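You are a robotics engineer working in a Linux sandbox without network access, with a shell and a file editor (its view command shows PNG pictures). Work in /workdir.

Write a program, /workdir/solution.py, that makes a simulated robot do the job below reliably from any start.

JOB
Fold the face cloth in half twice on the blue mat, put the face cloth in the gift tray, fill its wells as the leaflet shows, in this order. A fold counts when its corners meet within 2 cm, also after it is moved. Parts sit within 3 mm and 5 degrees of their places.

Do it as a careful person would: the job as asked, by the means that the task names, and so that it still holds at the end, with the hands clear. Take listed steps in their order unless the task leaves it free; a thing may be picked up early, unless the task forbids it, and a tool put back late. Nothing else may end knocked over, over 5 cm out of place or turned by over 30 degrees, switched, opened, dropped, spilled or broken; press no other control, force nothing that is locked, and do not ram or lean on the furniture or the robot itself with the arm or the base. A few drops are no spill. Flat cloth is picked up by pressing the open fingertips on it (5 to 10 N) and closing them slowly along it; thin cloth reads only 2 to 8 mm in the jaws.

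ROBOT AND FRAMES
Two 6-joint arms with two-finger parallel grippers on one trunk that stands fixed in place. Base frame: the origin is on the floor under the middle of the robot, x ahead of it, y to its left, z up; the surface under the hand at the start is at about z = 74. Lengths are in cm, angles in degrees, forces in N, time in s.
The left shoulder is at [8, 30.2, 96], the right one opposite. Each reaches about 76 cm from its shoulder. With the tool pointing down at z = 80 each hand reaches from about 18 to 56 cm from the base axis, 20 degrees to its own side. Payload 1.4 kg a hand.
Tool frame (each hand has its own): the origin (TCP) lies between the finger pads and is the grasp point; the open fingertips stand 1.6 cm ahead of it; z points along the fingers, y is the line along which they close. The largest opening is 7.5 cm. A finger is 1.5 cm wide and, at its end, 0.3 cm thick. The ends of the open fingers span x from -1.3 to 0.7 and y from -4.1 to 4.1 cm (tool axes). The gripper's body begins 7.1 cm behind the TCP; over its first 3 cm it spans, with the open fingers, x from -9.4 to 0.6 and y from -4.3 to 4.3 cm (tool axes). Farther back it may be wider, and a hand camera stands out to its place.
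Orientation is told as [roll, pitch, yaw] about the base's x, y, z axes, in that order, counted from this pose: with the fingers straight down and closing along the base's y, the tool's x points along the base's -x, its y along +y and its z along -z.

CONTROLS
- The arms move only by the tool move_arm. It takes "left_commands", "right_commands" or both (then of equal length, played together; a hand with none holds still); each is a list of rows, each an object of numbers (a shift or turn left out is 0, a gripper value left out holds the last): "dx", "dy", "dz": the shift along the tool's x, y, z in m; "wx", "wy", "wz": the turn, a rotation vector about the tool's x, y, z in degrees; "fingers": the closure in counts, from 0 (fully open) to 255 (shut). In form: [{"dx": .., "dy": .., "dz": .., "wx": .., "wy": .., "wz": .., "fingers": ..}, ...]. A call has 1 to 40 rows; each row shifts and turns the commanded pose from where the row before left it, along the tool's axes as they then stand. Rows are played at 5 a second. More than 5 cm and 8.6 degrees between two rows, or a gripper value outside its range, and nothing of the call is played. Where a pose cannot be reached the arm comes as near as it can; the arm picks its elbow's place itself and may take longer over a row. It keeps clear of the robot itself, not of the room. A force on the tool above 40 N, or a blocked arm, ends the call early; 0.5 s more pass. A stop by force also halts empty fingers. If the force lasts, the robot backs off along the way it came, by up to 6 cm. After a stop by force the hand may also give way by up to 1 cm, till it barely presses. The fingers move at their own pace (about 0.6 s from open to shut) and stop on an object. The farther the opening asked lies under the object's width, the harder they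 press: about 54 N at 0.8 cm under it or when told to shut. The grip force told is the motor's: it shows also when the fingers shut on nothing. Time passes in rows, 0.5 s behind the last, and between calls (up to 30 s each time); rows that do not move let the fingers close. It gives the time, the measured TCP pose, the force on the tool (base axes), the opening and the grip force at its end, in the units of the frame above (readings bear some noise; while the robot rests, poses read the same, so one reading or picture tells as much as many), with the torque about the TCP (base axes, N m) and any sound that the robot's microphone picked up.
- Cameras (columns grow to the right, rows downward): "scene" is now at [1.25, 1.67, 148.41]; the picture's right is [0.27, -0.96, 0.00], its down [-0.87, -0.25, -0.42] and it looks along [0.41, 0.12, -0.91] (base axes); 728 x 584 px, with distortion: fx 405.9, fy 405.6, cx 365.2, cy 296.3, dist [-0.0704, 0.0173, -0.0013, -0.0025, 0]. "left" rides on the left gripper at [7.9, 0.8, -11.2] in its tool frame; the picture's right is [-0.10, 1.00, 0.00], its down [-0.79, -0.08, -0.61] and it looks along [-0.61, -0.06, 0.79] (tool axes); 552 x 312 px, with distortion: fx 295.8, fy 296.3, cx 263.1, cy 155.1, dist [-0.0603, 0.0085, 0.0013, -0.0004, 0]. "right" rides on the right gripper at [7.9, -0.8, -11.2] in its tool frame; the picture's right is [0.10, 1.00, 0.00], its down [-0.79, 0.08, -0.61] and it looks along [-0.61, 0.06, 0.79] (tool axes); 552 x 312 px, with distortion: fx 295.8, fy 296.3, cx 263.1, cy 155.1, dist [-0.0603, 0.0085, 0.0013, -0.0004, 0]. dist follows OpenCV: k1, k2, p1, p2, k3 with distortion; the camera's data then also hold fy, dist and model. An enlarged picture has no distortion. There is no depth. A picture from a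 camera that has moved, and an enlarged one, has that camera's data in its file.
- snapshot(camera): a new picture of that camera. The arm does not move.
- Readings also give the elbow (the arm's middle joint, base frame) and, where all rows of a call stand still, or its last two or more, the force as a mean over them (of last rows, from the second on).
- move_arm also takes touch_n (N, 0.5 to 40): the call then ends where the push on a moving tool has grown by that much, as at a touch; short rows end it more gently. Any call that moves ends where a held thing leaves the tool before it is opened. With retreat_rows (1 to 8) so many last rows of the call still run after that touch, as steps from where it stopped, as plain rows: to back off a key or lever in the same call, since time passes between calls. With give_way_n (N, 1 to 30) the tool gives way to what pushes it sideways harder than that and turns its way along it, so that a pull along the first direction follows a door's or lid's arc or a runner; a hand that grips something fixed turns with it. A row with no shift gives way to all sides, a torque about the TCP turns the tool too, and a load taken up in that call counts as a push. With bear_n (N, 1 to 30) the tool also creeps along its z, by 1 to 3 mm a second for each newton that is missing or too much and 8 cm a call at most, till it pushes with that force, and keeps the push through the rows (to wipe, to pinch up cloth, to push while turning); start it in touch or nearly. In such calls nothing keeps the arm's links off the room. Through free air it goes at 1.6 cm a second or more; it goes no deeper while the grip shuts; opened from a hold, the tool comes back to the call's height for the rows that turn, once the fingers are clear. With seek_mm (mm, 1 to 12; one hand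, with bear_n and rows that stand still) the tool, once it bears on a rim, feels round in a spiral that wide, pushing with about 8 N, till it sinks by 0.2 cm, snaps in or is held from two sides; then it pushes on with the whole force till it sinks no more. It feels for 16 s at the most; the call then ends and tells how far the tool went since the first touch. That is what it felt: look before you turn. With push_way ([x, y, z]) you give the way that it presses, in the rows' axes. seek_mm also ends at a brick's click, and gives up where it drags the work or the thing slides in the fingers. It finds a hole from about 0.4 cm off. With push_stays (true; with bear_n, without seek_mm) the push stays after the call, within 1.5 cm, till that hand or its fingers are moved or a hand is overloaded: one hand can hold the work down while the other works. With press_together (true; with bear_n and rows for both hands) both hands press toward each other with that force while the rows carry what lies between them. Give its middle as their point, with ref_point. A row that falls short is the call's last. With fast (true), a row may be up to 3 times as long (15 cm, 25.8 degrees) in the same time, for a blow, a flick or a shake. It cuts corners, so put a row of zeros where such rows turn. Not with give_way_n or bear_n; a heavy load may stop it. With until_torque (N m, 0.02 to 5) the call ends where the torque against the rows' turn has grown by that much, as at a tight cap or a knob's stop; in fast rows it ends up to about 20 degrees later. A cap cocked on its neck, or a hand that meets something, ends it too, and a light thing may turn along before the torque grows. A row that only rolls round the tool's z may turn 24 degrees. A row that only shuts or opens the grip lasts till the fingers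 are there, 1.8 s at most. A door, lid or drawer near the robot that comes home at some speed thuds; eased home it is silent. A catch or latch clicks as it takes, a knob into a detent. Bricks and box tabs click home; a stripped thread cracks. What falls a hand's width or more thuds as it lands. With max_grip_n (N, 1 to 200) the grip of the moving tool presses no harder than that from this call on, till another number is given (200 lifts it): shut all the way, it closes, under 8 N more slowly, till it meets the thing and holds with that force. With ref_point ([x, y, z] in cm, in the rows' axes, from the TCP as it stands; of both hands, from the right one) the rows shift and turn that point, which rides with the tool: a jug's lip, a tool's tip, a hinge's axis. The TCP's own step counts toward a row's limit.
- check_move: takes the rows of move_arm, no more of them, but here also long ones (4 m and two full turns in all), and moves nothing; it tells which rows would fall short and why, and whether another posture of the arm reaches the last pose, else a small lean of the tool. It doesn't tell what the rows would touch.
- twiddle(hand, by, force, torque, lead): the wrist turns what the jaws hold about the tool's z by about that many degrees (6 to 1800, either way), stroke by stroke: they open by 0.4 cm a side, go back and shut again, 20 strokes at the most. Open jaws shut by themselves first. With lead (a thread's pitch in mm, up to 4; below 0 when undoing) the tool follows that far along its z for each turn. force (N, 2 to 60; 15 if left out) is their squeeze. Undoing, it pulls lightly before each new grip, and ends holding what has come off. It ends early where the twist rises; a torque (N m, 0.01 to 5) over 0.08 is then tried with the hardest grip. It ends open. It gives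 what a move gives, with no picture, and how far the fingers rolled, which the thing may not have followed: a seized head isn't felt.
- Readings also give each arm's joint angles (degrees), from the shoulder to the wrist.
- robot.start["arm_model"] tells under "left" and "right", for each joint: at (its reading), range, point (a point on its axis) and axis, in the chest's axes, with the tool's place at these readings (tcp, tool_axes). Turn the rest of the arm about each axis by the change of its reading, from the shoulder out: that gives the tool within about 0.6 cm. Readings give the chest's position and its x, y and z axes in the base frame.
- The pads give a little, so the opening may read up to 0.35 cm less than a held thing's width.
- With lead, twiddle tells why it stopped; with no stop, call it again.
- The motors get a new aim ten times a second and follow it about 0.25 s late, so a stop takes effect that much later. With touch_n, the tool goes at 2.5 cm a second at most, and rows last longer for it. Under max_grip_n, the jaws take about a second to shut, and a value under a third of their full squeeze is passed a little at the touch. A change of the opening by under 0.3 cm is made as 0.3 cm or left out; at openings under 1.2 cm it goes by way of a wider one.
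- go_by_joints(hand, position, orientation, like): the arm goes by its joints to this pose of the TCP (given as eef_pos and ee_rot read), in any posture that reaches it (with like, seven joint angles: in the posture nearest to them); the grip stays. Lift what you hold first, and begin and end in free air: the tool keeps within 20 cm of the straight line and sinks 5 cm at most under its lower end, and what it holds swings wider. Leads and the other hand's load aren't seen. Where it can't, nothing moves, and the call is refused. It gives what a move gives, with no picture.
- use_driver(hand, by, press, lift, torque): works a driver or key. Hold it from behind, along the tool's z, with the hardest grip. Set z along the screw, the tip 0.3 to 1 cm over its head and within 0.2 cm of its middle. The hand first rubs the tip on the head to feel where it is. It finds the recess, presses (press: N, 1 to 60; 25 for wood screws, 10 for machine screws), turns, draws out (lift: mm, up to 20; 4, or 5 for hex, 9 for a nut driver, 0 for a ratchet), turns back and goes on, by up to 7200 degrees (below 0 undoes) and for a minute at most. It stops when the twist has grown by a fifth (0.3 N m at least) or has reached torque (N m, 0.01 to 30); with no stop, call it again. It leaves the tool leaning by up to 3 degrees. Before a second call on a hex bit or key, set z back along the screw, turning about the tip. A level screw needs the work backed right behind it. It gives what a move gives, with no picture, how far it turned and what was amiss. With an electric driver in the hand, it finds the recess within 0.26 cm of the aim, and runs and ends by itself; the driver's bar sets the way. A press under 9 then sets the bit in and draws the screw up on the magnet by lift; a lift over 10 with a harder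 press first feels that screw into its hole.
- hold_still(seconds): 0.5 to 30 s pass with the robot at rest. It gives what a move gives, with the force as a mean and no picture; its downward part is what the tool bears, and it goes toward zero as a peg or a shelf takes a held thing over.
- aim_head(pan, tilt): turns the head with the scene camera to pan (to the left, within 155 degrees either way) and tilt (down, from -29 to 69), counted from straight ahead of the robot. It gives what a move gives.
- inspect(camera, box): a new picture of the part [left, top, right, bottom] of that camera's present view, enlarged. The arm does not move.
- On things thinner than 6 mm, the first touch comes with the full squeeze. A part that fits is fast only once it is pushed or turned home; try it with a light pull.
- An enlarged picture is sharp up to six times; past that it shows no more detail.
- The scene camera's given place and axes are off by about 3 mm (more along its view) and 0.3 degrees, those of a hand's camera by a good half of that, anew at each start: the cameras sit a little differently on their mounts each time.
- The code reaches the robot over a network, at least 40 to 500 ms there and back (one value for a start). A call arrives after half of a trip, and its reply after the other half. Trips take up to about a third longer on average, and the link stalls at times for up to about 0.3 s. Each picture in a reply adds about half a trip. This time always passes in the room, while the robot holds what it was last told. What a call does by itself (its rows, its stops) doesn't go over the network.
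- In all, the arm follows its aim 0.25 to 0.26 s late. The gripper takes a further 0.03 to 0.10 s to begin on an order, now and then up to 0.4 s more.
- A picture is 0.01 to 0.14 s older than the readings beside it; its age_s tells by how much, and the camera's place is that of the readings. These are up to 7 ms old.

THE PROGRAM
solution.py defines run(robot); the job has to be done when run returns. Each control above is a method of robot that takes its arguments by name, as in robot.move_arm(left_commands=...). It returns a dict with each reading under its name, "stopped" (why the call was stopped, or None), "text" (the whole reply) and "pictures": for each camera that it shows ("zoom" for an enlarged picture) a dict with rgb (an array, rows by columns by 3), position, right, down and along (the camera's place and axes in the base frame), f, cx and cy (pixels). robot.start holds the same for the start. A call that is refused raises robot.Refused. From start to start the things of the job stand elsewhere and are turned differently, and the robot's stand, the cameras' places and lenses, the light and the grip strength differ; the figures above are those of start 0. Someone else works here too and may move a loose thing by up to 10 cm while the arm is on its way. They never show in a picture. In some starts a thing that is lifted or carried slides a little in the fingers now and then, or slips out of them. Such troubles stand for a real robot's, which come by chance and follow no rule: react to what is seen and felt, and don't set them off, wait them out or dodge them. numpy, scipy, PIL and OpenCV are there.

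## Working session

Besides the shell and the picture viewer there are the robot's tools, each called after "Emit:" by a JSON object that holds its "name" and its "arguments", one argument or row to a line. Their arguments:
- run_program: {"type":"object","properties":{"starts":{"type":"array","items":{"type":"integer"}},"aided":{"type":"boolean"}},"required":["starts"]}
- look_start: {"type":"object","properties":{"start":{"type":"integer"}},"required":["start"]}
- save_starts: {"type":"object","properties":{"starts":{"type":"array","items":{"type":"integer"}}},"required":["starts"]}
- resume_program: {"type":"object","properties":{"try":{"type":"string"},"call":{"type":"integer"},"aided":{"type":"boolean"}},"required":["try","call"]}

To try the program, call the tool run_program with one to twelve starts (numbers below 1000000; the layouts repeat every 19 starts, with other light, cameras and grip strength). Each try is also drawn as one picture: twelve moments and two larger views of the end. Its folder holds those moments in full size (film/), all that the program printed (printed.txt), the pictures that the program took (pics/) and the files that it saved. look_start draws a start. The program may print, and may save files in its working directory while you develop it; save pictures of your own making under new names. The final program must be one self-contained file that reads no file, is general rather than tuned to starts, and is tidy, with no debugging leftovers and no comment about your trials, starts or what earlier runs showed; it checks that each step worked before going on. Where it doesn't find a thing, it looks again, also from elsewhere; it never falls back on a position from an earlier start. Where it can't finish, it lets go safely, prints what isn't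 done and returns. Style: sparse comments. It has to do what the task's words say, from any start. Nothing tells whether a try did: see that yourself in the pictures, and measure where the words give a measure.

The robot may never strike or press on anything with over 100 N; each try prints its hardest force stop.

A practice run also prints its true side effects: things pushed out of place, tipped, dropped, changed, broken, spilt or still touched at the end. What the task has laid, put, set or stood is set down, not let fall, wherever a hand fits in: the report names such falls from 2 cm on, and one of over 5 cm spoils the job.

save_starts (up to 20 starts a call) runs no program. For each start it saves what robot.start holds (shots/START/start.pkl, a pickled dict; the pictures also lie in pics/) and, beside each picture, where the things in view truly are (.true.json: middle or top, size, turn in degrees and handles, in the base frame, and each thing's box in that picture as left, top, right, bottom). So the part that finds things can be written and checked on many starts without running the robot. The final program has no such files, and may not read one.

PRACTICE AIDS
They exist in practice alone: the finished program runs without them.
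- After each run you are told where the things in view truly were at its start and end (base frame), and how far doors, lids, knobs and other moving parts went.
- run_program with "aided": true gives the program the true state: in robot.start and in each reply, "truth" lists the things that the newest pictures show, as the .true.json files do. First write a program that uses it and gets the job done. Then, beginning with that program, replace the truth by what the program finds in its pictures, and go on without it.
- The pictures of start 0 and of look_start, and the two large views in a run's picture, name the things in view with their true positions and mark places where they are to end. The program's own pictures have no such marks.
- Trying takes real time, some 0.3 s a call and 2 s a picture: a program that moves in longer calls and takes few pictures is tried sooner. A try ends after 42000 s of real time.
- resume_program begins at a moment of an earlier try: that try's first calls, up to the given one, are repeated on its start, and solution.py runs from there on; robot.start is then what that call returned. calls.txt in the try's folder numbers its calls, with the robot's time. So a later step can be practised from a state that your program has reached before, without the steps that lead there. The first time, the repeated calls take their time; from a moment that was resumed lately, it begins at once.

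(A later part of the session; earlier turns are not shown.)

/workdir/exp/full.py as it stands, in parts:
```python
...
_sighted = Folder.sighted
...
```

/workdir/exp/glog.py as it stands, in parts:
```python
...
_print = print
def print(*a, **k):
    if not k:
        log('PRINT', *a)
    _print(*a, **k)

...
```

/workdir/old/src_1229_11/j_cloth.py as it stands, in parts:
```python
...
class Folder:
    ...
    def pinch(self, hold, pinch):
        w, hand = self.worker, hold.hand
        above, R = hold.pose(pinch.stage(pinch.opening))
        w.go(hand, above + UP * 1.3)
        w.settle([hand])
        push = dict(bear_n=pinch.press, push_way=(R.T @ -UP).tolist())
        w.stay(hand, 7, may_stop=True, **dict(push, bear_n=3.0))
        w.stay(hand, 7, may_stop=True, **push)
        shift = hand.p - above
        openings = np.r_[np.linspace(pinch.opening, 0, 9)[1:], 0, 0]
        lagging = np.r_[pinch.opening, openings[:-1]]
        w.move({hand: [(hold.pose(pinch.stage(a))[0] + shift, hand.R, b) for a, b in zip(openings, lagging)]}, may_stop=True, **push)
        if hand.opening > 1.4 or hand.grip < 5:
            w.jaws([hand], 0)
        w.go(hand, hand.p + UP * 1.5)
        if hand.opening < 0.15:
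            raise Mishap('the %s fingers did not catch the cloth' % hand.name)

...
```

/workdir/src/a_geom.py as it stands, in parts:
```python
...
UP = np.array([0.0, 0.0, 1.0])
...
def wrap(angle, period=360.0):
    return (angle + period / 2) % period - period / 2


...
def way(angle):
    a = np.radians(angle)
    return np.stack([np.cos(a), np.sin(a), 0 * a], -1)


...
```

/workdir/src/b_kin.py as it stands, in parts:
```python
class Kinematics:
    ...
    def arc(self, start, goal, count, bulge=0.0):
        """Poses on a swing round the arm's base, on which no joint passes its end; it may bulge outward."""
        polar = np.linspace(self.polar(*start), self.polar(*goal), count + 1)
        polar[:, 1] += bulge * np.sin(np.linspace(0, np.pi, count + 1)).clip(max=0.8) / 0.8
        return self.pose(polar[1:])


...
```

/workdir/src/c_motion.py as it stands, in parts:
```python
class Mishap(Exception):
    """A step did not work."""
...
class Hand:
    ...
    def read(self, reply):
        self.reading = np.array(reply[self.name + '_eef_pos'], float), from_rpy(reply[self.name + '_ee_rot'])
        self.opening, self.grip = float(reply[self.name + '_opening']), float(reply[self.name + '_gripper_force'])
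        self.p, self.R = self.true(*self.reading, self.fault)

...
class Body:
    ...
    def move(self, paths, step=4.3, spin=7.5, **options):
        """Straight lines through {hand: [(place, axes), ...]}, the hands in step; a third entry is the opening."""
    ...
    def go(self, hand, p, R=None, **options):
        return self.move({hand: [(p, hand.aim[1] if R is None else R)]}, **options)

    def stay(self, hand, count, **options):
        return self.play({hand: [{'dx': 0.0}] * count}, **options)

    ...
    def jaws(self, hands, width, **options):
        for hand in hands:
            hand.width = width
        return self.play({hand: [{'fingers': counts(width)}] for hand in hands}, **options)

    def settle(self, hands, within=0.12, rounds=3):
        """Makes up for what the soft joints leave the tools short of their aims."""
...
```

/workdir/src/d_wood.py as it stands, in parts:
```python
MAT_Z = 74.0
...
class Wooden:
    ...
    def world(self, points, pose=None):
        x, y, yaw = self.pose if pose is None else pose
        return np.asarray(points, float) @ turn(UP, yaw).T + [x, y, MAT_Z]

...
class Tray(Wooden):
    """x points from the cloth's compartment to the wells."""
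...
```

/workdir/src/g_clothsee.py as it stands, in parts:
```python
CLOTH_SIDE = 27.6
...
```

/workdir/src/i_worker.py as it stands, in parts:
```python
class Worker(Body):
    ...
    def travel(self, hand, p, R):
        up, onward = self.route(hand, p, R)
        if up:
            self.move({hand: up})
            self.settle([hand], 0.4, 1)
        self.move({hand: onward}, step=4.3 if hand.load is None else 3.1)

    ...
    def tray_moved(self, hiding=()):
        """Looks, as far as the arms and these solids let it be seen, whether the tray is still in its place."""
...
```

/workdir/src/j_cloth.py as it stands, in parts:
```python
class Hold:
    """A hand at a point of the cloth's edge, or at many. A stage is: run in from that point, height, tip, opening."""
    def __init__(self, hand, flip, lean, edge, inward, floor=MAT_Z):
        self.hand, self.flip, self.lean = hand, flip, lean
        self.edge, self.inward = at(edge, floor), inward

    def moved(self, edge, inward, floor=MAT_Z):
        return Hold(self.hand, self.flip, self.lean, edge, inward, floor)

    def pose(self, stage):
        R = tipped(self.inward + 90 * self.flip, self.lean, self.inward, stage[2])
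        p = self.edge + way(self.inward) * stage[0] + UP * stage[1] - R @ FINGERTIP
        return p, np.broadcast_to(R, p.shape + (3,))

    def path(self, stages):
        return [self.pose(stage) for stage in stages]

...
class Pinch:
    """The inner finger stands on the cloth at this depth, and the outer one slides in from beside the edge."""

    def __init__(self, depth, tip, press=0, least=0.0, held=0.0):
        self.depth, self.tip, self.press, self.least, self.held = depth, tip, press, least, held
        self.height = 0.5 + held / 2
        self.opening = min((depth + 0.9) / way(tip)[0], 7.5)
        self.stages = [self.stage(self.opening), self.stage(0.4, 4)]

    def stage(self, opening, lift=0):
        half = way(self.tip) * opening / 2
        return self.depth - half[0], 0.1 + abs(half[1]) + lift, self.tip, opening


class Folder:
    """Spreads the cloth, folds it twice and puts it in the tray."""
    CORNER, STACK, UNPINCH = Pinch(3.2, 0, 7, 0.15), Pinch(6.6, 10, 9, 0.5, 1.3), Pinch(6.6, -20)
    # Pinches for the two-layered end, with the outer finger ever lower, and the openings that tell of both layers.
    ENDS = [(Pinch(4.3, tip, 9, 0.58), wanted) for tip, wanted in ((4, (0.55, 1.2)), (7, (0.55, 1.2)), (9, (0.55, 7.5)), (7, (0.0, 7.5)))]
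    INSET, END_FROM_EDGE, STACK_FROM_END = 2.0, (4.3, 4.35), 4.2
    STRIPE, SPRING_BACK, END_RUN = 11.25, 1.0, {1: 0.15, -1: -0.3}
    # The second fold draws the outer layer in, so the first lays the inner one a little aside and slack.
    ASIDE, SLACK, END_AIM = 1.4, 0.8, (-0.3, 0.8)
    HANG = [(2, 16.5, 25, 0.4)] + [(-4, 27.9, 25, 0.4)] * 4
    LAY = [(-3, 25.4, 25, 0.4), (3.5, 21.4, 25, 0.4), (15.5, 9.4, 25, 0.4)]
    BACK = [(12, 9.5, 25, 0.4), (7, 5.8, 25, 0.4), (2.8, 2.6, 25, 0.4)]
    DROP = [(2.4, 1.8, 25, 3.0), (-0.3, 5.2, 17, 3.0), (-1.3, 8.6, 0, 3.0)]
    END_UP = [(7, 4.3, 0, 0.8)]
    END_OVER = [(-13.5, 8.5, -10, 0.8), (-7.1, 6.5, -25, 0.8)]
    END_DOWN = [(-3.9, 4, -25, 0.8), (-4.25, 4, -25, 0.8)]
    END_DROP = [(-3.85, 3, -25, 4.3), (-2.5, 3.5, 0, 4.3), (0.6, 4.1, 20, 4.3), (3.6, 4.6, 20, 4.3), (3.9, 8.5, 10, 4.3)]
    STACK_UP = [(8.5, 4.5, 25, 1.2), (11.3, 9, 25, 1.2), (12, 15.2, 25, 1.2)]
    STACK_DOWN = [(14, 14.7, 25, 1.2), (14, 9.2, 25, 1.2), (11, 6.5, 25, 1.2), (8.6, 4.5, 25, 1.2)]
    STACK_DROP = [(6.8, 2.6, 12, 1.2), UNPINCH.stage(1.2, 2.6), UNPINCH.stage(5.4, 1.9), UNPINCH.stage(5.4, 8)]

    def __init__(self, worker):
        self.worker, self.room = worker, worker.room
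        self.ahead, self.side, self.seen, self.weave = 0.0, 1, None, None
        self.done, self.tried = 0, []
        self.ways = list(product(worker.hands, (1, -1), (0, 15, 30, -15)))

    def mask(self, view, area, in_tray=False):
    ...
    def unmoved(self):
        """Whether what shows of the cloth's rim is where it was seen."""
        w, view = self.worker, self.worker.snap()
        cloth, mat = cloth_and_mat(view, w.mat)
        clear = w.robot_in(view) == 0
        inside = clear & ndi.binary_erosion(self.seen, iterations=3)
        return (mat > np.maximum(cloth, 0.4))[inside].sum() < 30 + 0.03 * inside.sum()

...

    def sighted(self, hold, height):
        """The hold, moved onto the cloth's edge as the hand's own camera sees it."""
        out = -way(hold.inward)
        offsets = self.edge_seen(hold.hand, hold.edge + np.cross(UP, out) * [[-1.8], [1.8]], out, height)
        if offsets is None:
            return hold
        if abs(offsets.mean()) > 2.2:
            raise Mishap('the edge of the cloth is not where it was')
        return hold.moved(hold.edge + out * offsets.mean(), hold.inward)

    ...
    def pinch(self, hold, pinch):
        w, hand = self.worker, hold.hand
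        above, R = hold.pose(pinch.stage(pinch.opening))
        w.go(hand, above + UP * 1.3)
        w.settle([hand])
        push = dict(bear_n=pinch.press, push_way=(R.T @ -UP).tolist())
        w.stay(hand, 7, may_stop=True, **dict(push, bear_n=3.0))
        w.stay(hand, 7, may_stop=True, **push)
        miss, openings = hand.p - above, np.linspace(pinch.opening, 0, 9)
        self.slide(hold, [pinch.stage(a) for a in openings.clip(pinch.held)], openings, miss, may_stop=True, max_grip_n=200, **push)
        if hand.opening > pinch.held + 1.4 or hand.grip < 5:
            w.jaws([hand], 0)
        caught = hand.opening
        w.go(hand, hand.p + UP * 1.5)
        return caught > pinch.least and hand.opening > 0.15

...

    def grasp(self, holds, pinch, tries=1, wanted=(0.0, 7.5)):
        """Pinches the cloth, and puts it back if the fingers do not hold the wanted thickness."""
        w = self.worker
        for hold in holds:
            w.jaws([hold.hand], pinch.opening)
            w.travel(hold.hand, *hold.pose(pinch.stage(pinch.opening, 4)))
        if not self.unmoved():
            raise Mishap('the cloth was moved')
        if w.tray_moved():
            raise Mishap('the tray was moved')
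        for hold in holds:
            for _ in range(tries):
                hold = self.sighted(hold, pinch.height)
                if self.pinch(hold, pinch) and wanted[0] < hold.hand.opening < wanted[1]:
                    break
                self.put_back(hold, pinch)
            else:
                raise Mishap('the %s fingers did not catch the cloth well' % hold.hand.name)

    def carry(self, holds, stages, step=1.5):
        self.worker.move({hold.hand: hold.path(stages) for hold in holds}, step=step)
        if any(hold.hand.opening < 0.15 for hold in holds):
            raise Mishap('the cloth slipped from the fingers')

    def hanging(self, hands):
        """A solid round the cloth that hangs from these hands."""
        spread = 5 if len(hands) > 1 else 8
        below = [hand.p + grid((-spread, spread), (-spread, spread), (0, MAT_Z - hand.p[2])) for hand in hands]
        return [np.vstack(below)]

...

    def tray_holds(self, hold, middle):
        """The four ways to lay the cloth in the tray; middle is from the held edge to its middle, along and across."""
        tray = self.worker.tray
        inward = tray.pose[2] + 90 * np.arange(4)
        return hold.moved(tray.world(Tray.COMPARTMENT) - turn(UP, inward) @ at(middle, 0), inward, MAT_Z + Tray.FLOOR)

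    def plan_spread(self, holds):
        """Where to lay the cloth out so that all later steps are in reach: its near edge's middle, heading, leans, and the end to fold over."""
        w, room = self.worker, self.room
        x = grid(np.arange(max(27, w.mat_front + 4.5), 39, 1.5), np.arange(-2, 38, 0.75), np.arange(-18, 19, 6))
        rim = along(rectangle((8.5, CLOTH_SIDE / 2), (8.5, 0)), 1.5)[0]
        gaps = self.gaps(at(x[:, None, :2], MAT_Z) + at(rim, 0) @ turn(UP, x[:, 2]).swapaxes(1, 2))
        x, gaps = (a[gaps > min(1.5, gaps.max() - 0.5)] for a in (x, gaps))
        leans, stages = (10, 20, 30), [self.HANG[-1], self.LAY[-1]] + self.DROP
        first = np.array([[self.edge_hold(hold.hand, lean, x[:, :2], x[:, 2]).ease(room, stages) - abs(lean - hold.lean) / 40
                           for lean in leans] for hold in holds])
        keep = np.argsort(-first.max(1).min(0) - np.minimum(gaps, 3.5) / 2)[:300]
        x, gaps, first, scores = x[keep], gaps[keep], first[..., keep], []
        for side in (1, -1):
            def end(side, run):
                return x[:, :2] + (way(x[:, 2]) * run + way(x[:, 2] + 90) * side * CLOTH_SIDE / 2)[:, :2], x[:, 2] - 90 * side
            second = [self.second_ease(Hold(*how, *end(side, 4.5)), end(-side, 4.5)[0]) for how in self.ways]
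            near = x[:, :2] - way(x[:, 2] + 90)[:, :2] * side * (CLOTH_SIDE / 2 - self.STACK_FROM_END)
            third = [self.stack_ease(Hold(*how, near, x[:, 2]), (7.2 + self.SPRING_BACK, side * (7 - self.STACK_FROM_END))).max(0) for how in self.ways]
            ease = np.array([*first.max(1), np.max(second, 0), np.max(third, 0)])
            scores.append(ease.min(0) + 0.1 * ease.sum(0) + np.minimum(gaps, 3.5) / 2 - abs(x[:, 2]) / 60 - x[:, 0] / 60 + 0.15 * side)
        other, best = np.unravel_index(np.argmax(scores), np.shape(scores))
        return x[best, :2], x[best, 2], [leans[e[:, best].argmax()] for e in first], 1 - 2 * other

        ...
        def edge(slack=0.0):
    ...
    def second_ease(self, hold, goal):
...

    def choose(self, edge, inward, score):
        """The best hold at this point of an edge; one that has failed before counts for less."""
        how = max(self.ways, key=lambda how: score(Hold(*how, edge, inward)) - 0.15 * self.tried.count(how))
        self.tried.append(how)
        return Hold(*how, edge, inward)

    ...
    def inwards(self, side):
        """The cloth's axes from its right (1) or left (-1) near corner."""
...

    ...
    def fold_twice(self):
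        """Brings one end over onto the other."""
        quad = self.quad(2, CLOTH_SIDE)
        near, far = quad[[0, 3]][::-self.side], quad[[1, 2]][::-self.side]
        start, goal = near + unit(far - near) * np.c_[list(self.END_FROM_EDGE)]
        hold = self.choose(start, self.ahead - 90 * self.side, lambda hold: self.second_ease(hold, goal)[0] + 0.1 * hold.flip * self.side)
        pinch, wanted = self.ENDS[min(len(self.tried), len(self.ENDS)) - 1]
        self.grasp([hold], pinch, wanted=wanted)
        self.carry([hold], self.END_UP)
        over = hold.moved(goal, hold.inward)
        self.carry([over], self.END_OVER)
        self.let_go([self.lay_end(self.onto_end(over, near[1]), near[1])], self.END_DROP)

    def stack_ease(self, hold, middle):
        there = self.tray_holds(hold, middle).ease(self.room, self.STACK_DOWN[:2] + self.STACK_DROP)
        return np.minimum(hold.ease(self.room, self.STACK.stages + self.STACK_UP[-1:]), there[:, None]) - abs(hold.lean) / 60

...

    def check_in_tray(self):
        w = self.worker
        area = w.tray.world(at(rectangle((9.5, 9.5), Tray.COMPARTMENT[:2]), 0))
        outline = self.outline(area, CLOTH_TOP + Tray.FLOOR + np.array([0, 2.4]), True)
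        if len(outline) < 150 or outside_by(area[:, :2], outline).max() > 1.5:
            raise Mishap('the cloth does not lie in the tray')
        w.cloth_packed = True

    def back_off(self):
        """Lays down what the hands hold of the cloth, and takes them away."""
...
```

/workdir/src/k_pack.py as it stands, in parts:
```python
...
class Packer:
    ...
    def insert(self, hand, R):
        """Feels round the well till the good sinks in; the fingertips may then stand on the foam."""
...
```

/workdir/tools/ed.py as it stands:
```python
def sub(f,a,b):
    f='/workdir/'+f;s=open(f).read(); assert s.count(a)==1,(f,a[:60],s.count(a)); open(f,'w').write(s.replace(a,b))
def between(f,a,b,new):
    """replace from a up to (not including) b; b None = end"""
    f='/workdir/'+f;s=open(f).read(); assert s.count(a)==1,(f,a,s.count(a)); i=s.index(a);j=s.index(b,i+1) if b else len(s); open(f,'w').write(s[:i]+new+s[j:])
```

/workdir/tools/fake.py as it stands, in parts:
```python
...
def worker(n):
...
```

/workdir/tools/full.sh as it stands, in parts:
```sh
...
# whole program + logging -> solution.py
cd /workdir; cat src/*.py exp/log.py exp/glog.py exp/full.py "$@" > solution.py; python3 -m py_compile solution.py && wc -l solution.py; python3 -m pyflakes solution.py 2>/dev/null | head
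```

```bash
cd /workdir; python3 - <<'E'
import sys; sys.path.insert(0,'tools')
from ed import sub, between
F='src/j_cloth.py'
between(F, "    def __init__(self, depth, tip, press=0, least=0.0, held=0.0):", "    def stage(self, opening, lift=0):\n        half", '''    def __init__(self, depth, tip, press, least):
        self.depth, self.tip, self.press, self.least = depth, tip, press, least
        self.opening = (depth + 0.9) / way(tip)[0]
        self.stages = [self.stage(self.opening), self.stage(0.4, 4)]

''')
sub(F, '''class Folder:
''', '''class Ridge:
    """Both fingers stand on the folded cloth at this depth from its corner, and draw up a ridge along its diagonal."""
    depth, opening, press, least = 5.7, 7.5, 9, 1.1

    def stage(self, opening, lift=0):
        return self.depth, 1.1 + lift, 0, opening


class Folder:
''')
sub(F, "CORNER, STACK, UNPINCH = Pinch(3.2, 0, 7, 0.15), Pinch(6.6, 10, 9, 0.5, 1.3), Pinch(6.6, -20)", "CORNER, STACK = Pinch(3.2, 0, 7, 0.15), Ridge()")
sub(F, "INSET, END_FROM_EDGE, STACK_FROM_END = 2.0, (4.3, 4.35), 4.2\n    STRIPE, SPRING_BACK, END_RUN = 11.25, 1.0, {1: 0.15, -1: -0.3}",
       "INSET, STRIPE, END_FROM_EDGE, END_RUN = 2.0, 11.25, (4.3, 4.35), {1: 0.15, -1: -0.3}")
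between(F, "    STACK_UP = ", "\n    def __init__(self, worker):", '''    STACK_UP = [(5.7, 3.1, 0, 1.5), (12.7, 10.1, 0, 1.5), (12.7, 17.7, 0, 1.5)]
''')
sub(F, '''        self.ways = list(product(worker.hands, (1, -1), (0, 15, 30, -15)))
''', '''        self.ways, self.ridge_ways = (list(product(worker.hands, flips, (0, 15, 30, -15))) for flips in ((1, -1), (0, 2)))
''')
sub(F, "    def sighted(self, hold, height):", "    def sighted(self, hold):")
sub(F, "[[-1.8], [1.8]], out, height)", "[[-1.8], [1.8]], out, 0.5)")
sub(F, "[pinch.stage(a) for a in openings.clip(pinch.held)]", "[pinch.stage(a) for a in openings]")
sub(F, "if hand.opening > pinch.held + 1.4 or hand.grip < 5:", "if hand.opening > 1.4 or hand.grip < 5:")
between(F, "    def grasp(self, holds", "        for hold in holds:\n            for _ in range(tries)", '''    def approach(self, holds, pinch):
        w = self.worker
        for hold in holds:
            w.jaws([hold.hand], pinch.opening)
            w.travel(hold.hand, *hold.pose(pinch.stage(pinch.opening, 4)))
        if not self.unmoved():
            raise Mishap('the cloth was moved')
        if w.tray_moved():
            raise Mishap('the tray was moved')

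    def grasp(self, holds, pinch, tries=1, wanted=(0.0, 7.5)):
        """Pinches the cloth, and puts it back if the fingers do not hold the wanted thickness."""
        self.approach(holds, pinch)
''')
sub(F, "self.sighted(hold, pinch.height)", "self.sighted(hold)")
between(F, "    def tray_holds(self", "    def plan_spread", '''    def tray_holds(self, hold):
        """The four ways to lay the cloth, held at its open corner, in the tray."""
        tray = self.worker.tray
        inward = tray.pose[2] + 45 + 90 * np.arange(4)
        return hold.moved(tray.world(Tray.COMPARTMENT) - way(inward) * 10, inward, MAT_Z + Tray.FLOOR)

''')
between(F, "            near = x[:, :2] - way", "            ease = np.array([*first.max(1)", '''            third = [self.stack_ease(Hold(*how, end(-side, 0)[0], x[:, 2] + 45 * side)).max(0) for how in self.ridge_ways]
''')
sub(F, '''    def choose(self, edge, inward, score):
        """The best hold at this point of an edge; one that has failed before counts for less."""
        how = max(self.ways, key''', '''    def choose(self, ways, edge, inward, score):
        """The best hold at this point of an edge; one that has failed before counts for less."""
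        how = max(ways, key''')
sub(F, "hold = self.choose(start, self.ahead - 90 * self.side,", "hold = self.choose(self.ways, start, self.ahead - 90 * self.side,")
between(F, "    def stack_ease(self", "    def check_in_tray", '''    def stack_ease(self, hold):
        stages = [self.STACK.stage(7.5)] + self.STACK_UP[1:]
        ease = np.minimum(hold.ease(self.room, stages), self.tray_holds(hold).ease(self.room, stages)[:, None])
        return ease.clip(max=1.3) - abs(hold.lean) / 60

    def smooth_out(self, hold):
        """Sets the ridge down and spreads it with the fingers, so that the layers go back as they came."""
        w, hand = self.worker, hold.hand
        w.go(hand, *hold.pose(self.STACK.stage(1.5, 2)))
        w.settle([hand], 0.2, 1)
        p, R = hold.pose(self.STACK.stage(1.5, 0.5))
        push = dict(bear_n=4.5, push_way=(R.T @ -UP).tolist(), may_stop=True)
        w.go(hand, p, step=1.2)
        w.stay(hand, 5, **push)
        w.move({hand: [(hand.p, R, opening) for opening in np.linspace(hand.opening, 7.5, 8)]}, **push)
        w.go(hand, p + UP * 7, step=2)

    def to_tray(self):
        """Lifts the folded cloth near its open corner and drags it down into the tray."""
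        w, quad = self.worker, self.quad(4, CLOTH_SIDE / 2)
        corner, inward = quad[[0, 3][::self.side][0]] + [0.2, 0.6] @ self.inwards(self.side), self.ahead + 45 * self.side

        def scores(hold):
            return self.stack_ease(hold)[:, 0] - abs(wrap(self.tray_holds(hold).inward - inward)) / 600
        hold = self.choose(self.ridge_ways, corner, inward, lambda hold: scores(hold).max())
        hand = hold.hand
        self.approach([hold], self.STACK)
        if not self.pinch(hold, self.STACK):
            self.smooth_out(hold)
            raise Mishap('the fingers did not catch all layers')
        self.carry([hold], self.STACK_UP, 1.8)
        w.settle([hand], 0.3, 1)
        for _ in range(4):
            there, best = self.tray_holds(hold), scores(hold).argmax()
            over = hold.moved(there.edge[best], there.inward[best], there.edge[best, 2])
            above = over.pose(self.STACK_UP[-1])
            w.move({hand: list(zip(*hand.kin.arc(hand.aim, above, 4))) + [above] * 3}, step=2.5)
            if not w.tray_moved(self.hanging([hand])):
                self.carry([over], self.STACK_UP[1::-1])
                if not w.tray_moved(self.hanging([hand])):
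                    break
                self.carry([over], self.STACK_UP[1:])
        with suppress(Mishap):
            self.smooth_out(over)
        self.back_off()

''')
sub('exp/full.py', "def sighted(self, hold, height):\n    out = _sighted(self, hold, height)", "def sighted(self, hold):\n    out = _sighted(self, hold)")
E
cat tools/t89.py; cat tools/t88.py | head -30
```

```text
"""first fold: sideways places of corners and hands"""
import sys,re,glob,pickle,numpy as np
np.set_printoptions(precision=1,suppress=True,linewidth=220,floatmode='fixed',sign=' ')
C=lambda l:np.array(eval(re.search(r'\[\[[-\d.,\[\]]+\]\]',l)[0]))
def H(l): 
    d={k:np.array(v.split(),float) for k,v in re.findall(r' ([lr])\[([-\d. ]+)\] e',l)};return np.array([d['r'],d['l']])
def get(r):
    L=open(r+'/log.txt').read().split('\n');st={}
    with open(r+'/state.pkl','rb') as f:
        while True:
            try: st.update(pickle.load(f))
            except EOFError: break
    _,ahead,side=list(st.values())[0];e=[k for k,l in enumerate(L) if '== fold_once' in l][0];L=L[:e+1]
    k=[n for n,l in enumerate(L) if '> laid_corners' in l][-1];lay=L[k-1]
    seen=np.array([[float(x) for x in p.split()] for p in re.findall(r'\[([-\d. ]+)\]',L[k+1])])
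    j=[n for n,l in enumerate(L) if '> corner_leads' in l][-1];back=L[j-1];leads=L[j+1][25:]
    a=np.radians(ahead);M=np.array([[np.cos(a),-np.sin(a)],[np.sin(a),np.cos(a)]])
    c=C(L[e]);u=c[:,:2]@M;order=np.lexsort((c[:,2],u[:,1]>u[:,1].mean()))[[0,2,1,3]]
    X=lambda l:C(l)[order][:,:2]@M
    two=[l for l in L[j:] if ' r[' in l and ' l[' in l and '[[' in l]
    plan=re.search(r'np.float64\(([-\d.]+)\), (\[.*\])',[l for l in L if '< plan_spread' in l][-1])
    return dict(side=side,turn=ahead-float(plan[1]),leans=plan[2],lay=X(lay),hl=H(lay)[:,:2]@M,seen=seen@M,back=X(back),hb=H(back)[:,:2]@M,end=X(L[e]),leads=leads,two=[(H(l)[:,:2]@M,X(l),C(l)[order][:,2]-74) for l in two],n=sum('> corner_leads' in l for l in L))
if __name__=='__main__':
  for r in sorted(sum((glob.glob('/workdir/data/r%s_*'%n) for n in sys.argv[1:]),[])):
    d=get(r);s=np.array([-1,1])
    print(r[-7:],'%2d %5.1f'%(d['side'],d['turn']),'lay bot',s*(d['lay'][:2]-d['hl'])[:,1],'top',s*(d['lay'][2:]-d['hl'])[:,1],'seen',s*(d['seen']-d['lay'][:2])[:,1],'back',s*(d['back'][2:]-d['hb'])[:,1],'end',s*(d['end'][2:]-d['hb'])[:,1],
      'hands',s*(d['hb']-d['end'][:2])[:,1],'res',s*(d['end'][2:]-d['end'][:2])[:,1],'a',(d['end'][2:]-d['end'][:2])[:,0],d['n'],d['leads'])
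"""offline: where the cloth is spread, and the holds for the later steps"""
exec(open('/workdir/tools/fake.py').read())
np.set_printoptions(precision=1,suppress=True)
for n in eval(sys.argv[1]):
    w=worker(n);f=Folder(w)
    holds=[Hold(w.right,-1,20,(0,0),0),Hold(w.left,1,10,(0,0),0)]
    o,a,leans,side=f.plan_spread(holds)
    end=lambda s:(o+(way(a)*4.5+way(a+90)*s*13.8)[:2],a-90*s)
    e=[(f.second_ease(Hold(*how,*end(side)),end(-side)[0])[0],how[0].name,how[1],how[2]) for how in f.ways]
    near=o-way(a+90)[:2]*side*(13.8-4.2)
    t=[(f.stack_ease(Hold(*how,near,a),(8.2,side*2.8)).max(),how[0].name,how[1],how[2]) for how in f.ways]
    print(n,o,a,leans,side,'second %.2f %s %d %d'%max(e),'third %.2f %s %d %d'%max(t))
```

```bash
cd /workdir; cat > tools/t88.py <<'E'
"""offline: where the cloth is spread, and the holds for the later steps"""
exec(open('/workdir/tools/fake.py').read())
np.set_printoptions(precision=1,suppress=True)
import time
for n in eval(sys.argv[1]):
    w=worker(n);f=Folder(w)
    holds=[Hold(w.right,-1,20,(0,0),0),Hold(w.left,1,10,(0,0),0)]
    t0=time.time();o,a,leans,side=f.plan_spread(holds);t0=time.time()-t0
    end=lambda s,r=4.5:(o+(way(a)*r+way(a+90)*s*13.8)[:2],a-90*s)
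    e=[(f.second_ease(Hold(*how,*end(side)),end(-side)[0])[0],how[0].name,how[1],how[2]) for how in f.ways]
    t=[(f.stack_ease(Hold(*how,end(-side,0)[0],a+45*side)).max(),how[0].name,how[1],how[2]) for how in f.ridge_ways]
    _print(n,o,a,leans,side,'second %.2f %s %d %d'%max(e,key=lambda x:x[0]),'third %.2f %s %d %d'%max(t,key=lambda x:x[0]),'%.1fs'%t0,w.tray.pose)
E
grep -n "_print" tools/t9.py | head -2; python3 tools/t88.py 'range(0,19,2)' > /tmp/a & python3 tools/t88.py 'range(1,19,2)' > /tmp/b; wait; sort -n /tmp/a /tmp/b
```

```text
3:load('a_geom','d_wood','e_colour','f_goods'); np.set_printoptions(precision=1,suppress=True,linewidth=200)Traceback (most recent call last):
  File "/workdir/tools/t88.py", line 12, in <module>
    _print(n,o,a,leans,side,'second %.2f %s %d %d'%max(e,key=lambda x:x[0]),'third %.2f %s %d %d'%max(t,key=lambda x:x[0]),'%.1fs'%t0,w.tray.pose)
    ^^^^^^
NameError: name '_print' is not defined. Did you mean: 'print'?
Traceback (most recent call last):
  File "/workdir/tools/t88.py", line 12, in <module>
    _print(n,o,a,leans,side,'second %.2f %s %d %d'%max(e,key=lambda x:x[0]),'third %.2f %s %d %d'%max(t,key=lambda x:x[0]),'%.1fs'%t0,w.tray.pose)
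    ^^^^^^
NameError: name '_print' is not defined. Did you mean: 'print'?
```

```bash
cd /workdir; sed -i 's/_print/print/' tools/t88.py; python3 tools/t88.py 'range(0,19,2)' > /tmp/a & python3 tools/t88.py 'range(1,19,2)' > /tmp/b; wait; sort -n /tmp/a /tmp/b
```

```text
Traceback (most recent call last):
  File "/workdir/tools/t88.py", line 3, in <module>
    np.setprintoptions(precision=1,suppress=True)
    ^^^^^^^^^^^^^^^^^^
AttributeError: module 'numpy' has no attribute 'setprintoptions'. Did you mean: 'set_printoptions'?
Traceback (most recent call last):
  File "/workdir/tools/t88.py", line 3, in <module>
    np.setprintoptions(precision=1,suppress=True)
    ^^^^^^^^^^^^^^^^^^
AttributeError: module 'numpy' has no attribute 'setprintoptions'. Did you mean: 'set_printoptions'?
```

```bash
cd /workdir; sed -i 's/setprintoptions/set_printoptions/' tools/t88.py; python3 tools/t88.py 'range(0,19,2)' > /tmp/a & python3 tools/t88.py 'range(1,19,2)' > /tmp/b; wait; sort -n /tmp/a /tmp/b
```

```text
0 [30.  19.8] 0.0 [20, 10] 1 second 1.30 left 1 0 third 0.69 left 2 15 6.7s [43.5 -8.7  4.8]
1 [30.  15.2] 0.0 [20, 10] 1 second 1.30 left 1 0 third 0.69 left 2 15 7.7s [ 35.1 -13.8   3.2]
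2 [31.5 28. ] 6.0 [30, 10] 1 second 1.17 left 1 0 third 1.05 left 0 0 4.8s [33.2  1.4  6.2]
3 [28.5 13. ] 0.0 [20, 10] 1 second 1.30 left 1 0 third 0.69 right 0 15 4.3s [ 38.1 -15.8 -14.8]
4 [30.   9.2] 6.0 [20, 10] 1 second 1.05 left 1 15 third -0.34 right 0 15 5.0s [ 35.1 -18.4   7.6]
5 [37.5 19. ] 0.0 [20, 10] 1 second 1.30 left 1 0 third 0.75 left 0 0 4.4s [38.5 -8.4 -4. ]
6 [31.5  7.8] 0.0 [20, 10] 1 second 1.05 left 1 15 third 0.69 right 0 15 6.9s [ 37.2 -20.8 -10.9]
7 [28.5 13. ] 0.0 [20, 10] 1 second 1.30 left 1 0 third 0.05 right 0 15 6.7s [ 36.2 -16.4   0.9]
8 [30.   7.8] 0.0 [20, 10] 1 second 1.05 left 1 15 third 0.69 right 0 15 6.8s [ 38.9 -21.4   1. ]
9 [36. 25.] 0.0 [30, 10] 1 second 1.09 left 1 0 third 1.05 left 0 0 3.8s [ 35.7  -2.5 -20.3]
10 [36.5 26.5] 0.0 [30, 10] 1 second 1.06 left 1 0 third 1.05 left 0 0 3.2s [ 46.7  -3.  -17.1]
11 [28.5 12.2] 0.0 [20, 10] 1 second 1.30 left 1 0 third 0.69 right 0 15 6.9s [ 32.5 -17.6  -2.8]
12 [32.5 27.2] 6.0 [30, 10] 1 second 1.30 left 1 0 third 1.05 left 0 0 3.7s [42.8  0.9  4.5]
13 [28.5  7.8] 0.0 [20, 10] 1 second 0.86 left 1 15 third -0.25 left 0 -15 6.8s [ 35.4 -19.8  -1.3]
14 [36.  14.5] 0.0 [20, 10] 1 second 1.05 left 1 15 third -0.11 right 0 0 7.9s [ 35.2 -18.4   0.5]
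15 [30.  22.8] 0.0 [20, 10] 1 second 1.30 left 1 0 third 1.05 left 0 0 5.7s [36.6 -5.5 -1.7]
16 [37.5 13.8] 0.0 [20, 10] 1 second 0.61 left 1 15 third 0.67 left 2 -15 5.3s [ 33.4 -14.8   3.9]
17 [30.  23.5] 0.0 [20, 10] 1 second 1.30 left 1 0 third 1.05 left 2 0 5.8s [ 32.7  -5.2 -13.2]
18 [36.  15.2] -12.0 [20, 10] 1 second 1.11 left 1 0 third 0.69 left 0 15 3.7s [ 35.3 -11.7 -12.8]
```

```bash
cd /workdir; cat > tools/t131.py <<'E'
exec(open('/workdir/tools/fake.py').read())
np.set_printoptions(precision=1,suppress=True,linewidth=200)
for n,o,a in ((4,(30,9.2),6),(7,(28.5,13),0),(13,(28.5,7.8),0),(14,(36,14.5),0),(8,(30,7.8),0)):
    w=worker(n);f=Folder(w);o=np.array(o)
    print(n)
    for how in f.ridge_ways:
        h=Hold(*how,o+(way(a+90)*-13.8)[:2],a+45)
        st=[f.STACK.stage(7.5)]+f.STACK_UP[1:]
        e=[h.ease(f.room,[s])[0] for s in st];t=np.array([f.tray_holds(h).ease(f.room,[s]) for s in st])
        if min(e[0],t[0].max())>0: print('  ',how[0].name,how[1:],np.array(e),*t.T)
E
python3 tools/t131.py; sed -n 1,86p src/b_kin.py
```

```text
4
   left (0, 15) [1.8 1.8 1.8] [-5.  -3.1 -5.7] [-7.5 -5.6 -5.6] [ 0.9 -3.3 -5.8] [-3.  -3.4 -5.9]
   left (0, 30) [1.8 1.8 1.8] [-8.9 -6.2 -8.5] [-13.5  -8.5 -10.6] [ 0.8 -0.1 -2.7] [-4.9  0.6  0.1]
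   left (0, -15) [1.8 1.8 1.8] [ 0.6  1.8 -0.4] [-5.4 -4.7 -4.7] [ -4.6 -10.  -12. ] [ -7.1 -14.6 -16.4]
   left (2, 0) [1.8 1.8 1.8] [-6.  -3.9 -6.3] [-9.2 -4.5 -6.9] [ 1.  -2.4 -4.9] [-4.9 -5.6 -5.6]
   left (2, 30) [1.8 1.8 1.1] [ 0.8  1.5 -1.1] [ 0.8 -0.1  1.8] [ -3.9  -9.3 -11.5] [ -6.3 -13.3 -15.2]
   left (2, -15) [1.  1.8 1.8] [-9.8 -6.8 -8.9] [-15.   -9.7 -11.7] [ 0.9  0.6 -1.8] [-4.5 -5.3 -5.3]
   right (0, 0) [ 1.8 -1.7 -4.2] [1.  1.8 1.8] [0.1 1.8 1.8] [-5.8 -4.2 -4.2] [-0.5  1.8  1.8]
   right (0, -15) [ 0.5 -7.6 -9.6] [0.9 1.8 1.2] [0.9 0.5 1.8] [-5.  -2.7 -2.7] [0.9 1.8 1.8]
7
   left (0, 0) [1.8 1.8 1.8] [ 0.6  0.6 -2.1] [-7.2 -6.7 -6.7] [ 0.6 -3.7 -6.1] [ 0.6 -7.6 -9.9]
   left (0, 15) [1.8 1.8 1.8] [-2.  -1.5 -3.8] [-7.5 -7.2 -7.2] [ 0.9 -1.3 -3.9] [-0.8 -1.4 -4. ]
   left (0, 30) [1.8 1.8 1.8] [-5.2 -3.4 -5.8] [-12.1  -7.7  -8.9] [ 0.8  0.9 -1.7] [-2.5  1.8  1.8]
   left (0, -15) [1.8 1.8 1.8] [ 0.9  1.8 -1. ] [-7.  -6.4 -6.4] [-1.7 -6.3 -8.4] [ -5.4 -13.2 -15.1]
   left (2, 0) [1.8 1.8 1.8] [-2.8 -1.6 -4.2] [-7.6 -2.6 -5.1] [ 1.  -0.7 -3.2] [-6.6 -7.1 -7.1]
   left (2, 15) [1.8 1.8 1.8] [-0.   0.2 -2.5] [-1.1  1.8  0.6] [ 0.9 -3.1 -5.6] [-7.1 -7.5 -8.3]
   left (2, 30) [1.8 1.2 0.9] [ 0.8  1.6 -1.2] [ 0.8 -0.1  1.8] [-1.2 -5.8 -8.1] [ -7.6 -11.8 -13.8]
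   left (2, -15) [1.6 1.8 1.8] [-5.9 -3.7 -5.9] [-13.7  -8.1 -10.2] [ 0.9  1.3 -1.3] [-6.3 -6.9 -6.9]
   right (0, 0) [ 1.8 -2.5 -5. ] [1.  1.8 1.8] [1.  1.8 1.8] [-7.6 -6.7 -6.7] [1.  1.8 1.8]
   right (0, 15) [1.8 1.8 1.1] [-0.5  1.8  1.8] [0.3 1.8 1.8] [-8.1 -7.5 -7.5] [-0.8  1.8  1.8]
13
   left (0, 30) [1.8 1.8 1.8] [-7.7 -5.9 -8.2] [-14.6  -9.2 -11.3] [ 0.8 -1.5 -4. ] [-2.9  1.8  0. ]
   left (2, 0) [1.8 1.8 1.8] [-5.3 -4.1 -6.5] [-10.1  -5.   -7.4] [ 0.2 -3.1 -5.6] [-6.6 -7.1 -7.1]
   left (2, 30) [1.8 1.8 0.9] [-0.3 -0.7 -3.3] [ 0.8 -0.1  1.8] [ -3.7  -8.3 -10.5] [ -7.6 -14.3 -16.2]
   left (2, -15) [1.  1.8 1.8] [-8.4 -6.2 -8.3] [-16.2 -10.6 -12.6] [ 0.9 -1.1 -3.4] [-6.3 -6.9 -6.9]
   right (0, 0) [ 1.8  1.2 -2. ] [0.6 1.8 1.8] [1.  1.8 1.8] [-7.1 -5.9 -5.9] [1.  1.8 1.8]
   right (0, -15) [ 1.8 -4.6 -6.7] [0.9 1.8 1.1] [0.9 0.6 1.8] [-6.5 -4.7 -4.7] [0.9 1.8 1.8]
14
   left (0, 15) [1.8 1.8 1.8] [-3.4 -2.4 -5. ] [-7.3 -6.9 -6.9] [ 0.9 -2.5 -5.1] [-1.7 -2.6 -5.2]
   left (0, 30) [1.8 1.8 1.8] [-6.7 -4.8 -7.1] [-13.3  -8.  -10.1] [ 0.8 -0.2 -2.7] [-3.5  1.5  1.1]
   left (0, -15) [ 1.8  1.8 -0.8] [ 0.9  1.1 -1.4] [-6.7 -6.2 -6.2] [-3.1 -7.8 -9.9] [ -6.6 -14.4 -16.2]
   left (2, 0) [1.8 1.8 1.8] [-4.2 -2.9 -5.4] [-8.8 -3.8 -6.3] [ 1.  -1.8 -4.4] [-6.3 -6.8 -6.8]
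   left (2, 30) [ 1.7  0.1 -1.9] [ 0.8  0.7 -1.9] [ 0.8 -0.1  1.8] [-2.6 -7.3 -9.6] [ -7.4 -13.  -15. ]
   left (2, -15) [1.8 1.8 1.8] [-7.5 -5.2 -7.3] [-14.9  -9.3 -11.3] [ 0.9  0.3 -2.1] [-6.  -6.6 -6.6]
8
   left (0, 15) [1.8 1.8 1.8] [-7.7 -6.7 -9.1] [-11.6  -7.2  -8.9] [-3.3 -6.8 -9.2] [ 0.9 -6.9 -9.3]
   left (0, 30) [1.8 1.8 1.8] [-10.8  -8.9 -11.1] [-17.8 -12.4 -14.3] [-2.1 -4.7 -7. ] [ 0.1 -0.5 -2.9]
   right (0, 0) [ 1.8  0.2 -2.3] [1.  1.8 1.8] [-0.   1.8  1.8] [-5.6 -4.2 -4.2] [1.  1.8 1.8]
   right (0, 15) [1.8 1.8 1.8] [0.9 1.8 1.8] [-1.6  0.5  0.5] [-6.4 -5.4 -5.4] [0.9 1.8 1.8]
   right (0, 30) [1.8 1.8 1.8] [0.6 1.8 1.8] [-3.2 -1.5 -1.5] [-7.3 -6.5 -6.5] [0.1 1.8 1.8]
   right (0, -15) [ 1.8 -5.6 -7.7] [0.9 1.8 0.8] [0.9 1.8 1.8] [-4.9 -2.9 -2.9] [0.9 1.8 1.8]


class Kinematics:
    """Closed-form joint angles of one arm, with the link sizes taken from the robot's arm model."""

    def __init__(self, model, chest):
        pts = np.array(model['point'], float) + chest
        axes = np.array(model['axis'], float)
        q = np.array(model['at'], float)
        tcp = np.array(model['tcp'], float) + chest
        tool = np.array(model['tool_axes'], float).T
        self.limits = np.array(model['range'], float)[[0, 1, 3, 4, 5, 6]]
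        self.sign = np.sign(axes[0][2])
        self.base = at(pts[0], pts[1][2])
        self.offset = dist(pts[1], self.base)
        self.upper, self.fore = dist(pts[1], pts[3]), dist(pts[3], pts[4])
        fore = pts[4] - pts[3]
        self.crook = q[1] + q[3] - np.degrees(np.arctan2(fore @ way(self.sign * q[0]), fore[2]))
        wrist = pts[5] + axes[5] * ((pts[6] - pts[5]) @ axes[5])
        self.link = dist(wrist, pts[4])
        self.wrist = tool.T @ (wrist - tcp)

    def chain(self, p, R):
        """Each joint's angle, point and axis, for one pose of the tool or many."""
        def ray(angle):
            return out * np.sin(angle)[..., None] + UP * np.cos(angle)[..., None]
        wrist, z = p + R @ self.wrist, R[..., 2]
        az = heading(wrist - self.base)
        out, side = way(az), way(az + 90)
        pitch = np.arctan2(dot(z, out), z[..., 2]) % (2 * np.pi)
        shoulder, knuckle = self.base + self.offset * out, wrist - self.link * ray(pitch)
        span = knuckle - shoulder
        bend = np.arccos(np.clip((dot(span, span) - self.upper ** 2 - self.fore ** 2) / (2 * self.upper * self.fore), -1, 1))
        lift = np.arctan2(dot(span, out), span[..., 2]) - np.arctan2(np.sin(bend), self.upper / self.fore + np.cos(bend))
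        across = unit(side - z * dot(side, z)[..., None])
        roll = np.arctan2(dot(np.cross(across, R[..., 1]), z), dot(across, R[..., 1]))
        angles = np.degrees(np.stack([self.sign * np.radians(az), lift, bend, pitch - lift - bend,
                                      -self.sign * np.arcsin(np.clip(dot(z, side), -1, 1)), self.sign * roll], -1))
        points = [self.base, shoulder, shoulder + self.upper * ray(lift), knuckle, wrist, wrist]
        return angles + [0, 0, self.crook, -self.crook, 90, 0], points, [UP, side, side, side, np.cross(across, z), z]

    def margin(self, p, R):
        """How far, in degrees, the nearest joint is from its end; below zero when out of reach."""
        q, points, _ = self.chain(p, R)
        room = np.minimum(q - self.limits[:, 0], self.limits[:, 1] - q).min(-1)
        return np.minimum(room, 6.0 * (self.upper + self.fore - 0.6 - dist(points[1], points[3])))

    def within_reach(self, p, R):
        """The nearest pose that leaves the joints a little room."""
        x = np.zeros(6)
        for _ in range(6):
            tries = x + 0.05 * np.eye(7)[:, 1:]
            room = self.margin(p + tries[:, :3], from_rotvec(4 * tries[:, 3:]) @ R)
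            if room[0] > 1.5:
                break
            slope = (room[1:] - room[0]) / 0.05
            x += slope * (1.6 - room[0]) / (slope @ slope + 1)
        return p + x[:3], from_rotvec(4 * x[3:]) @ R

    def polar(self, p, R):
        az = heading(p - self.base)
        z = turn(UP, -az) @ R[:, 2]
        swing = unit(np.cross(-UP, z)) * np.degrees(np.arccos(np.clip(-z[2], -1, 1)))
        twist = heading(from_rotvec(-swing) @ turn(UP, -az) @ -R[:, 0])
        return np.array([az, dist(p[:2], self.base[:2]), p[2], twist, *swing[:2]])

    def pose(self, polar):
        az, r, z, twist = np.moveaxis(np.asarray(polar, float)[..., :4], -1, 0)
        swing = from_rotvec(at(np.asarray(polar)[..., 4:], 0))
        return at(self.base + way(az) * r[..., None], z), turn(UP, az) @ swing @ turn(UP, twist) @ DOWN_POSE

    def arc(self, start, goal, count, bulge=0.0):
        """Poses on a swing round the arm's base, on which no joint passes its end; it may bulge outward."""
        polar = np.linspace(self.polar(*start), self.polar(*goal), count + 1)
        polar[:, 1] += bulge * np.sin(np.linspace(0, np.pi, count + 1)).clip(max=0.8) / 0.8
        return self.pose(polar[1:])


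def grip_axes(yaw, lean=0.0, tip=0.0):
    """Fingers down, turned by yaw; lean swings them along the pads, tip across them."""
    return turn(UP, yaw) @ turn([0, -1, 0], lean) @ turn([1, 0, 0], tip) @ DOWN_POSE


def tipped(yaw, lean, toward, tip):
    """As grip_axes, with the fingers swung by tip toward that heading."""
    return turn(way(toward - 90), tip) @ grip_axes(yaw, lean)
```

```bash
cd /workdir; python3 - <<'E'
import sys; sys.path.insert(0,'tools')
from ed import sub, between
F='src/j_cloth.py'
sub(F, "    STACK_UP = [(5.7, 3.1, 0, 1.5), (12.7, 10.1, 0, 1.5), (12.7, 17.7, 0, 1.5)]\n",
       "    STACK_UPS = [[(5.7, 3.1, 0, 1.5), (12.7, 10.1, 0.6 * tip, 1.5), (12.7, 17.7, tip, 1.5)] for tip in (0, -25, 25)]\n")
between(F, "    def stack_ease(self", "    def smooth_out", '''    def lift_eases(self, hold):
        """The ease of each way to lift the folded cloth at this hold, or to lay it down there."""
        low = hold.ease(self.room, [self.STACK.stage(7.5, 0.7)]).clip(max=1.2)
        return np.array([np.minimum(low, hold.ease(self.room, up[1:])) - 0.15 * (up[1][2] != 0) for up in self.STACK_UPS])

    def stack_up(self, hold):
        return self.STACK_UPS[self.lift_eases(hold).argmax()]

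    def stack_ease(self, hold):
        here, there = self.lift_eases(hold).max(0), self.lift_eases(self.tray_holds(hold)).max(0)[:, None]
        return np.minimum(here, there) + 0.1 * (here + there - 2.4) - abs(hold.lean) / 60

''')
sub(F, "self.carry([hold], self.STACK_UP, 1.8)", "self.carry([hold], self.stack_up(hold), 1.8)")
sub(F, "            above = over.pose(self.STACK_UP[-1])\n", "            up = self.stack_up(over)\n            above = over.pose(up[-1])\n")
sub(F, "self.STACK_UP[1::-1]", "up[1::-1]")
sub(F, "self.STACK_UP[1:]", "up[1:]")
E
python3 tools/t88.py 'range(0,19,2)' > /tmp/a & python3 tools/t88.py 'range(1,19,2)' > /tmp/b; wait; sort -n /tmp/a /tmp/b
```

```text
0 [30.  19.8] 0.0 [20, 10] 1 second 1.30 left 1 0 third 0.79 left 0 15 8.2s [43.5 -8.7  4.8]
1 [30.  15.2] 0.0 [20, 10] 1 second 1.30 left 1 0 third 1.04 left 2 0 9.9s [ 35.1 -13.8   3.2]
2 [31.5 28. ] 6.0 [30, 10] 1 second 1.17 left 1 0 third 1.20 left 0 0 6.9s [33.2  1.4  6.2]
3 [31.5 13. ] -6.0 [20, 10] 1 second 1.10 left 1 0 third 1.04 right 0 0 6.0s [ 38.1 -15.8 -14.8]
4 [30.   9.2] 6.0 [20, 10] 1 second 1.05 left 1 15 third 1.04 right 0 0 7.1s [ 35.1 -18.4   7.6]
5 [37.5 19. ] 0.0 [20, 10] 1 second 1.30 left 1 0 third 1.04 left 2 0 6.5s [38.5 -8.4 -4. ]
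6 [31.5  7.8] 0.0 [20, 10] 1 second 1.05 left 1 15 third 1.04 right 0 0 9.3s [ 37.2 -20.8 -10.9]
7 [28.5 13. ] 0.0 [20, 10] 1 second 1.30 left 1 0 third 1.04 right 0 0 9.3s [ 36.2 -16.4   0.9]
8 [30.   7.8] 0.0 [20, 10] 1 second 1.05 left 1 15 third 1.04 right 0 0 9.2s [ 38.9 -21.4   1. ]
9 [37.5 24.2] 0.0 [30, 10] 1 second 1.30 left 1 0 third 1.20 left 0 0 5.6s [ 35.7  -2.5 -20.3]
10 [32.  27.2] 6.0 [30, 10] 1 second 1.30 left 1 0 third 1.20 left 0 0 5.0s [ 46.7  -3.  -17.1]
11 [28.5 12.2] 0.0 [20, 10] 1 second 1.30 left 1 0 third 1.02 right 0 0 9.6s [ 32.5 -17.6  -2.8]
12 [32.5 27.2] 6.0 [30, 10] 1 second 1.30 left 1 0 third 1.20 left 0 0 5.5s [42.8  0.9  4.5]
13 [34.5  9.2] -6.0 [20, 10] 1 second 1.05 left 1 15 third 1.04 right 0 0 9.2s [ 35.4 -19.8  -1.3]
14 [30. 13.] 0.0 [20, 10] 1 second 1.30 left 1 0 third 1.04 right 0 0 10.5s [ 35.2 -18.4   0.5]
15 [30.  22.8] 0.0 [20, 10] 1 second 1.30 left 1 0 third 1.20 left 0 0 8.1s [36.6 -5.5 -1.7]
16 [37.5 13. ] 0.0 [20, 10] 1 second 1.05 left 1 15 third 1.04 left 2 0 7.5s [ 33.4 -14.8   3.9]
17 [30.  23.5] 0.0 [20, 10] 1 second 1.30 left 1 0 third 1.20 left 2 0 8.6s [ 32.7  -5.2 -13.2]
18 [36.  15.2] -12.0 [20, 10] 1 second 1.11 left 1 0 third 1.02 left 0 0 5.2s [ 35.3 -11.7 -12.8]
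```

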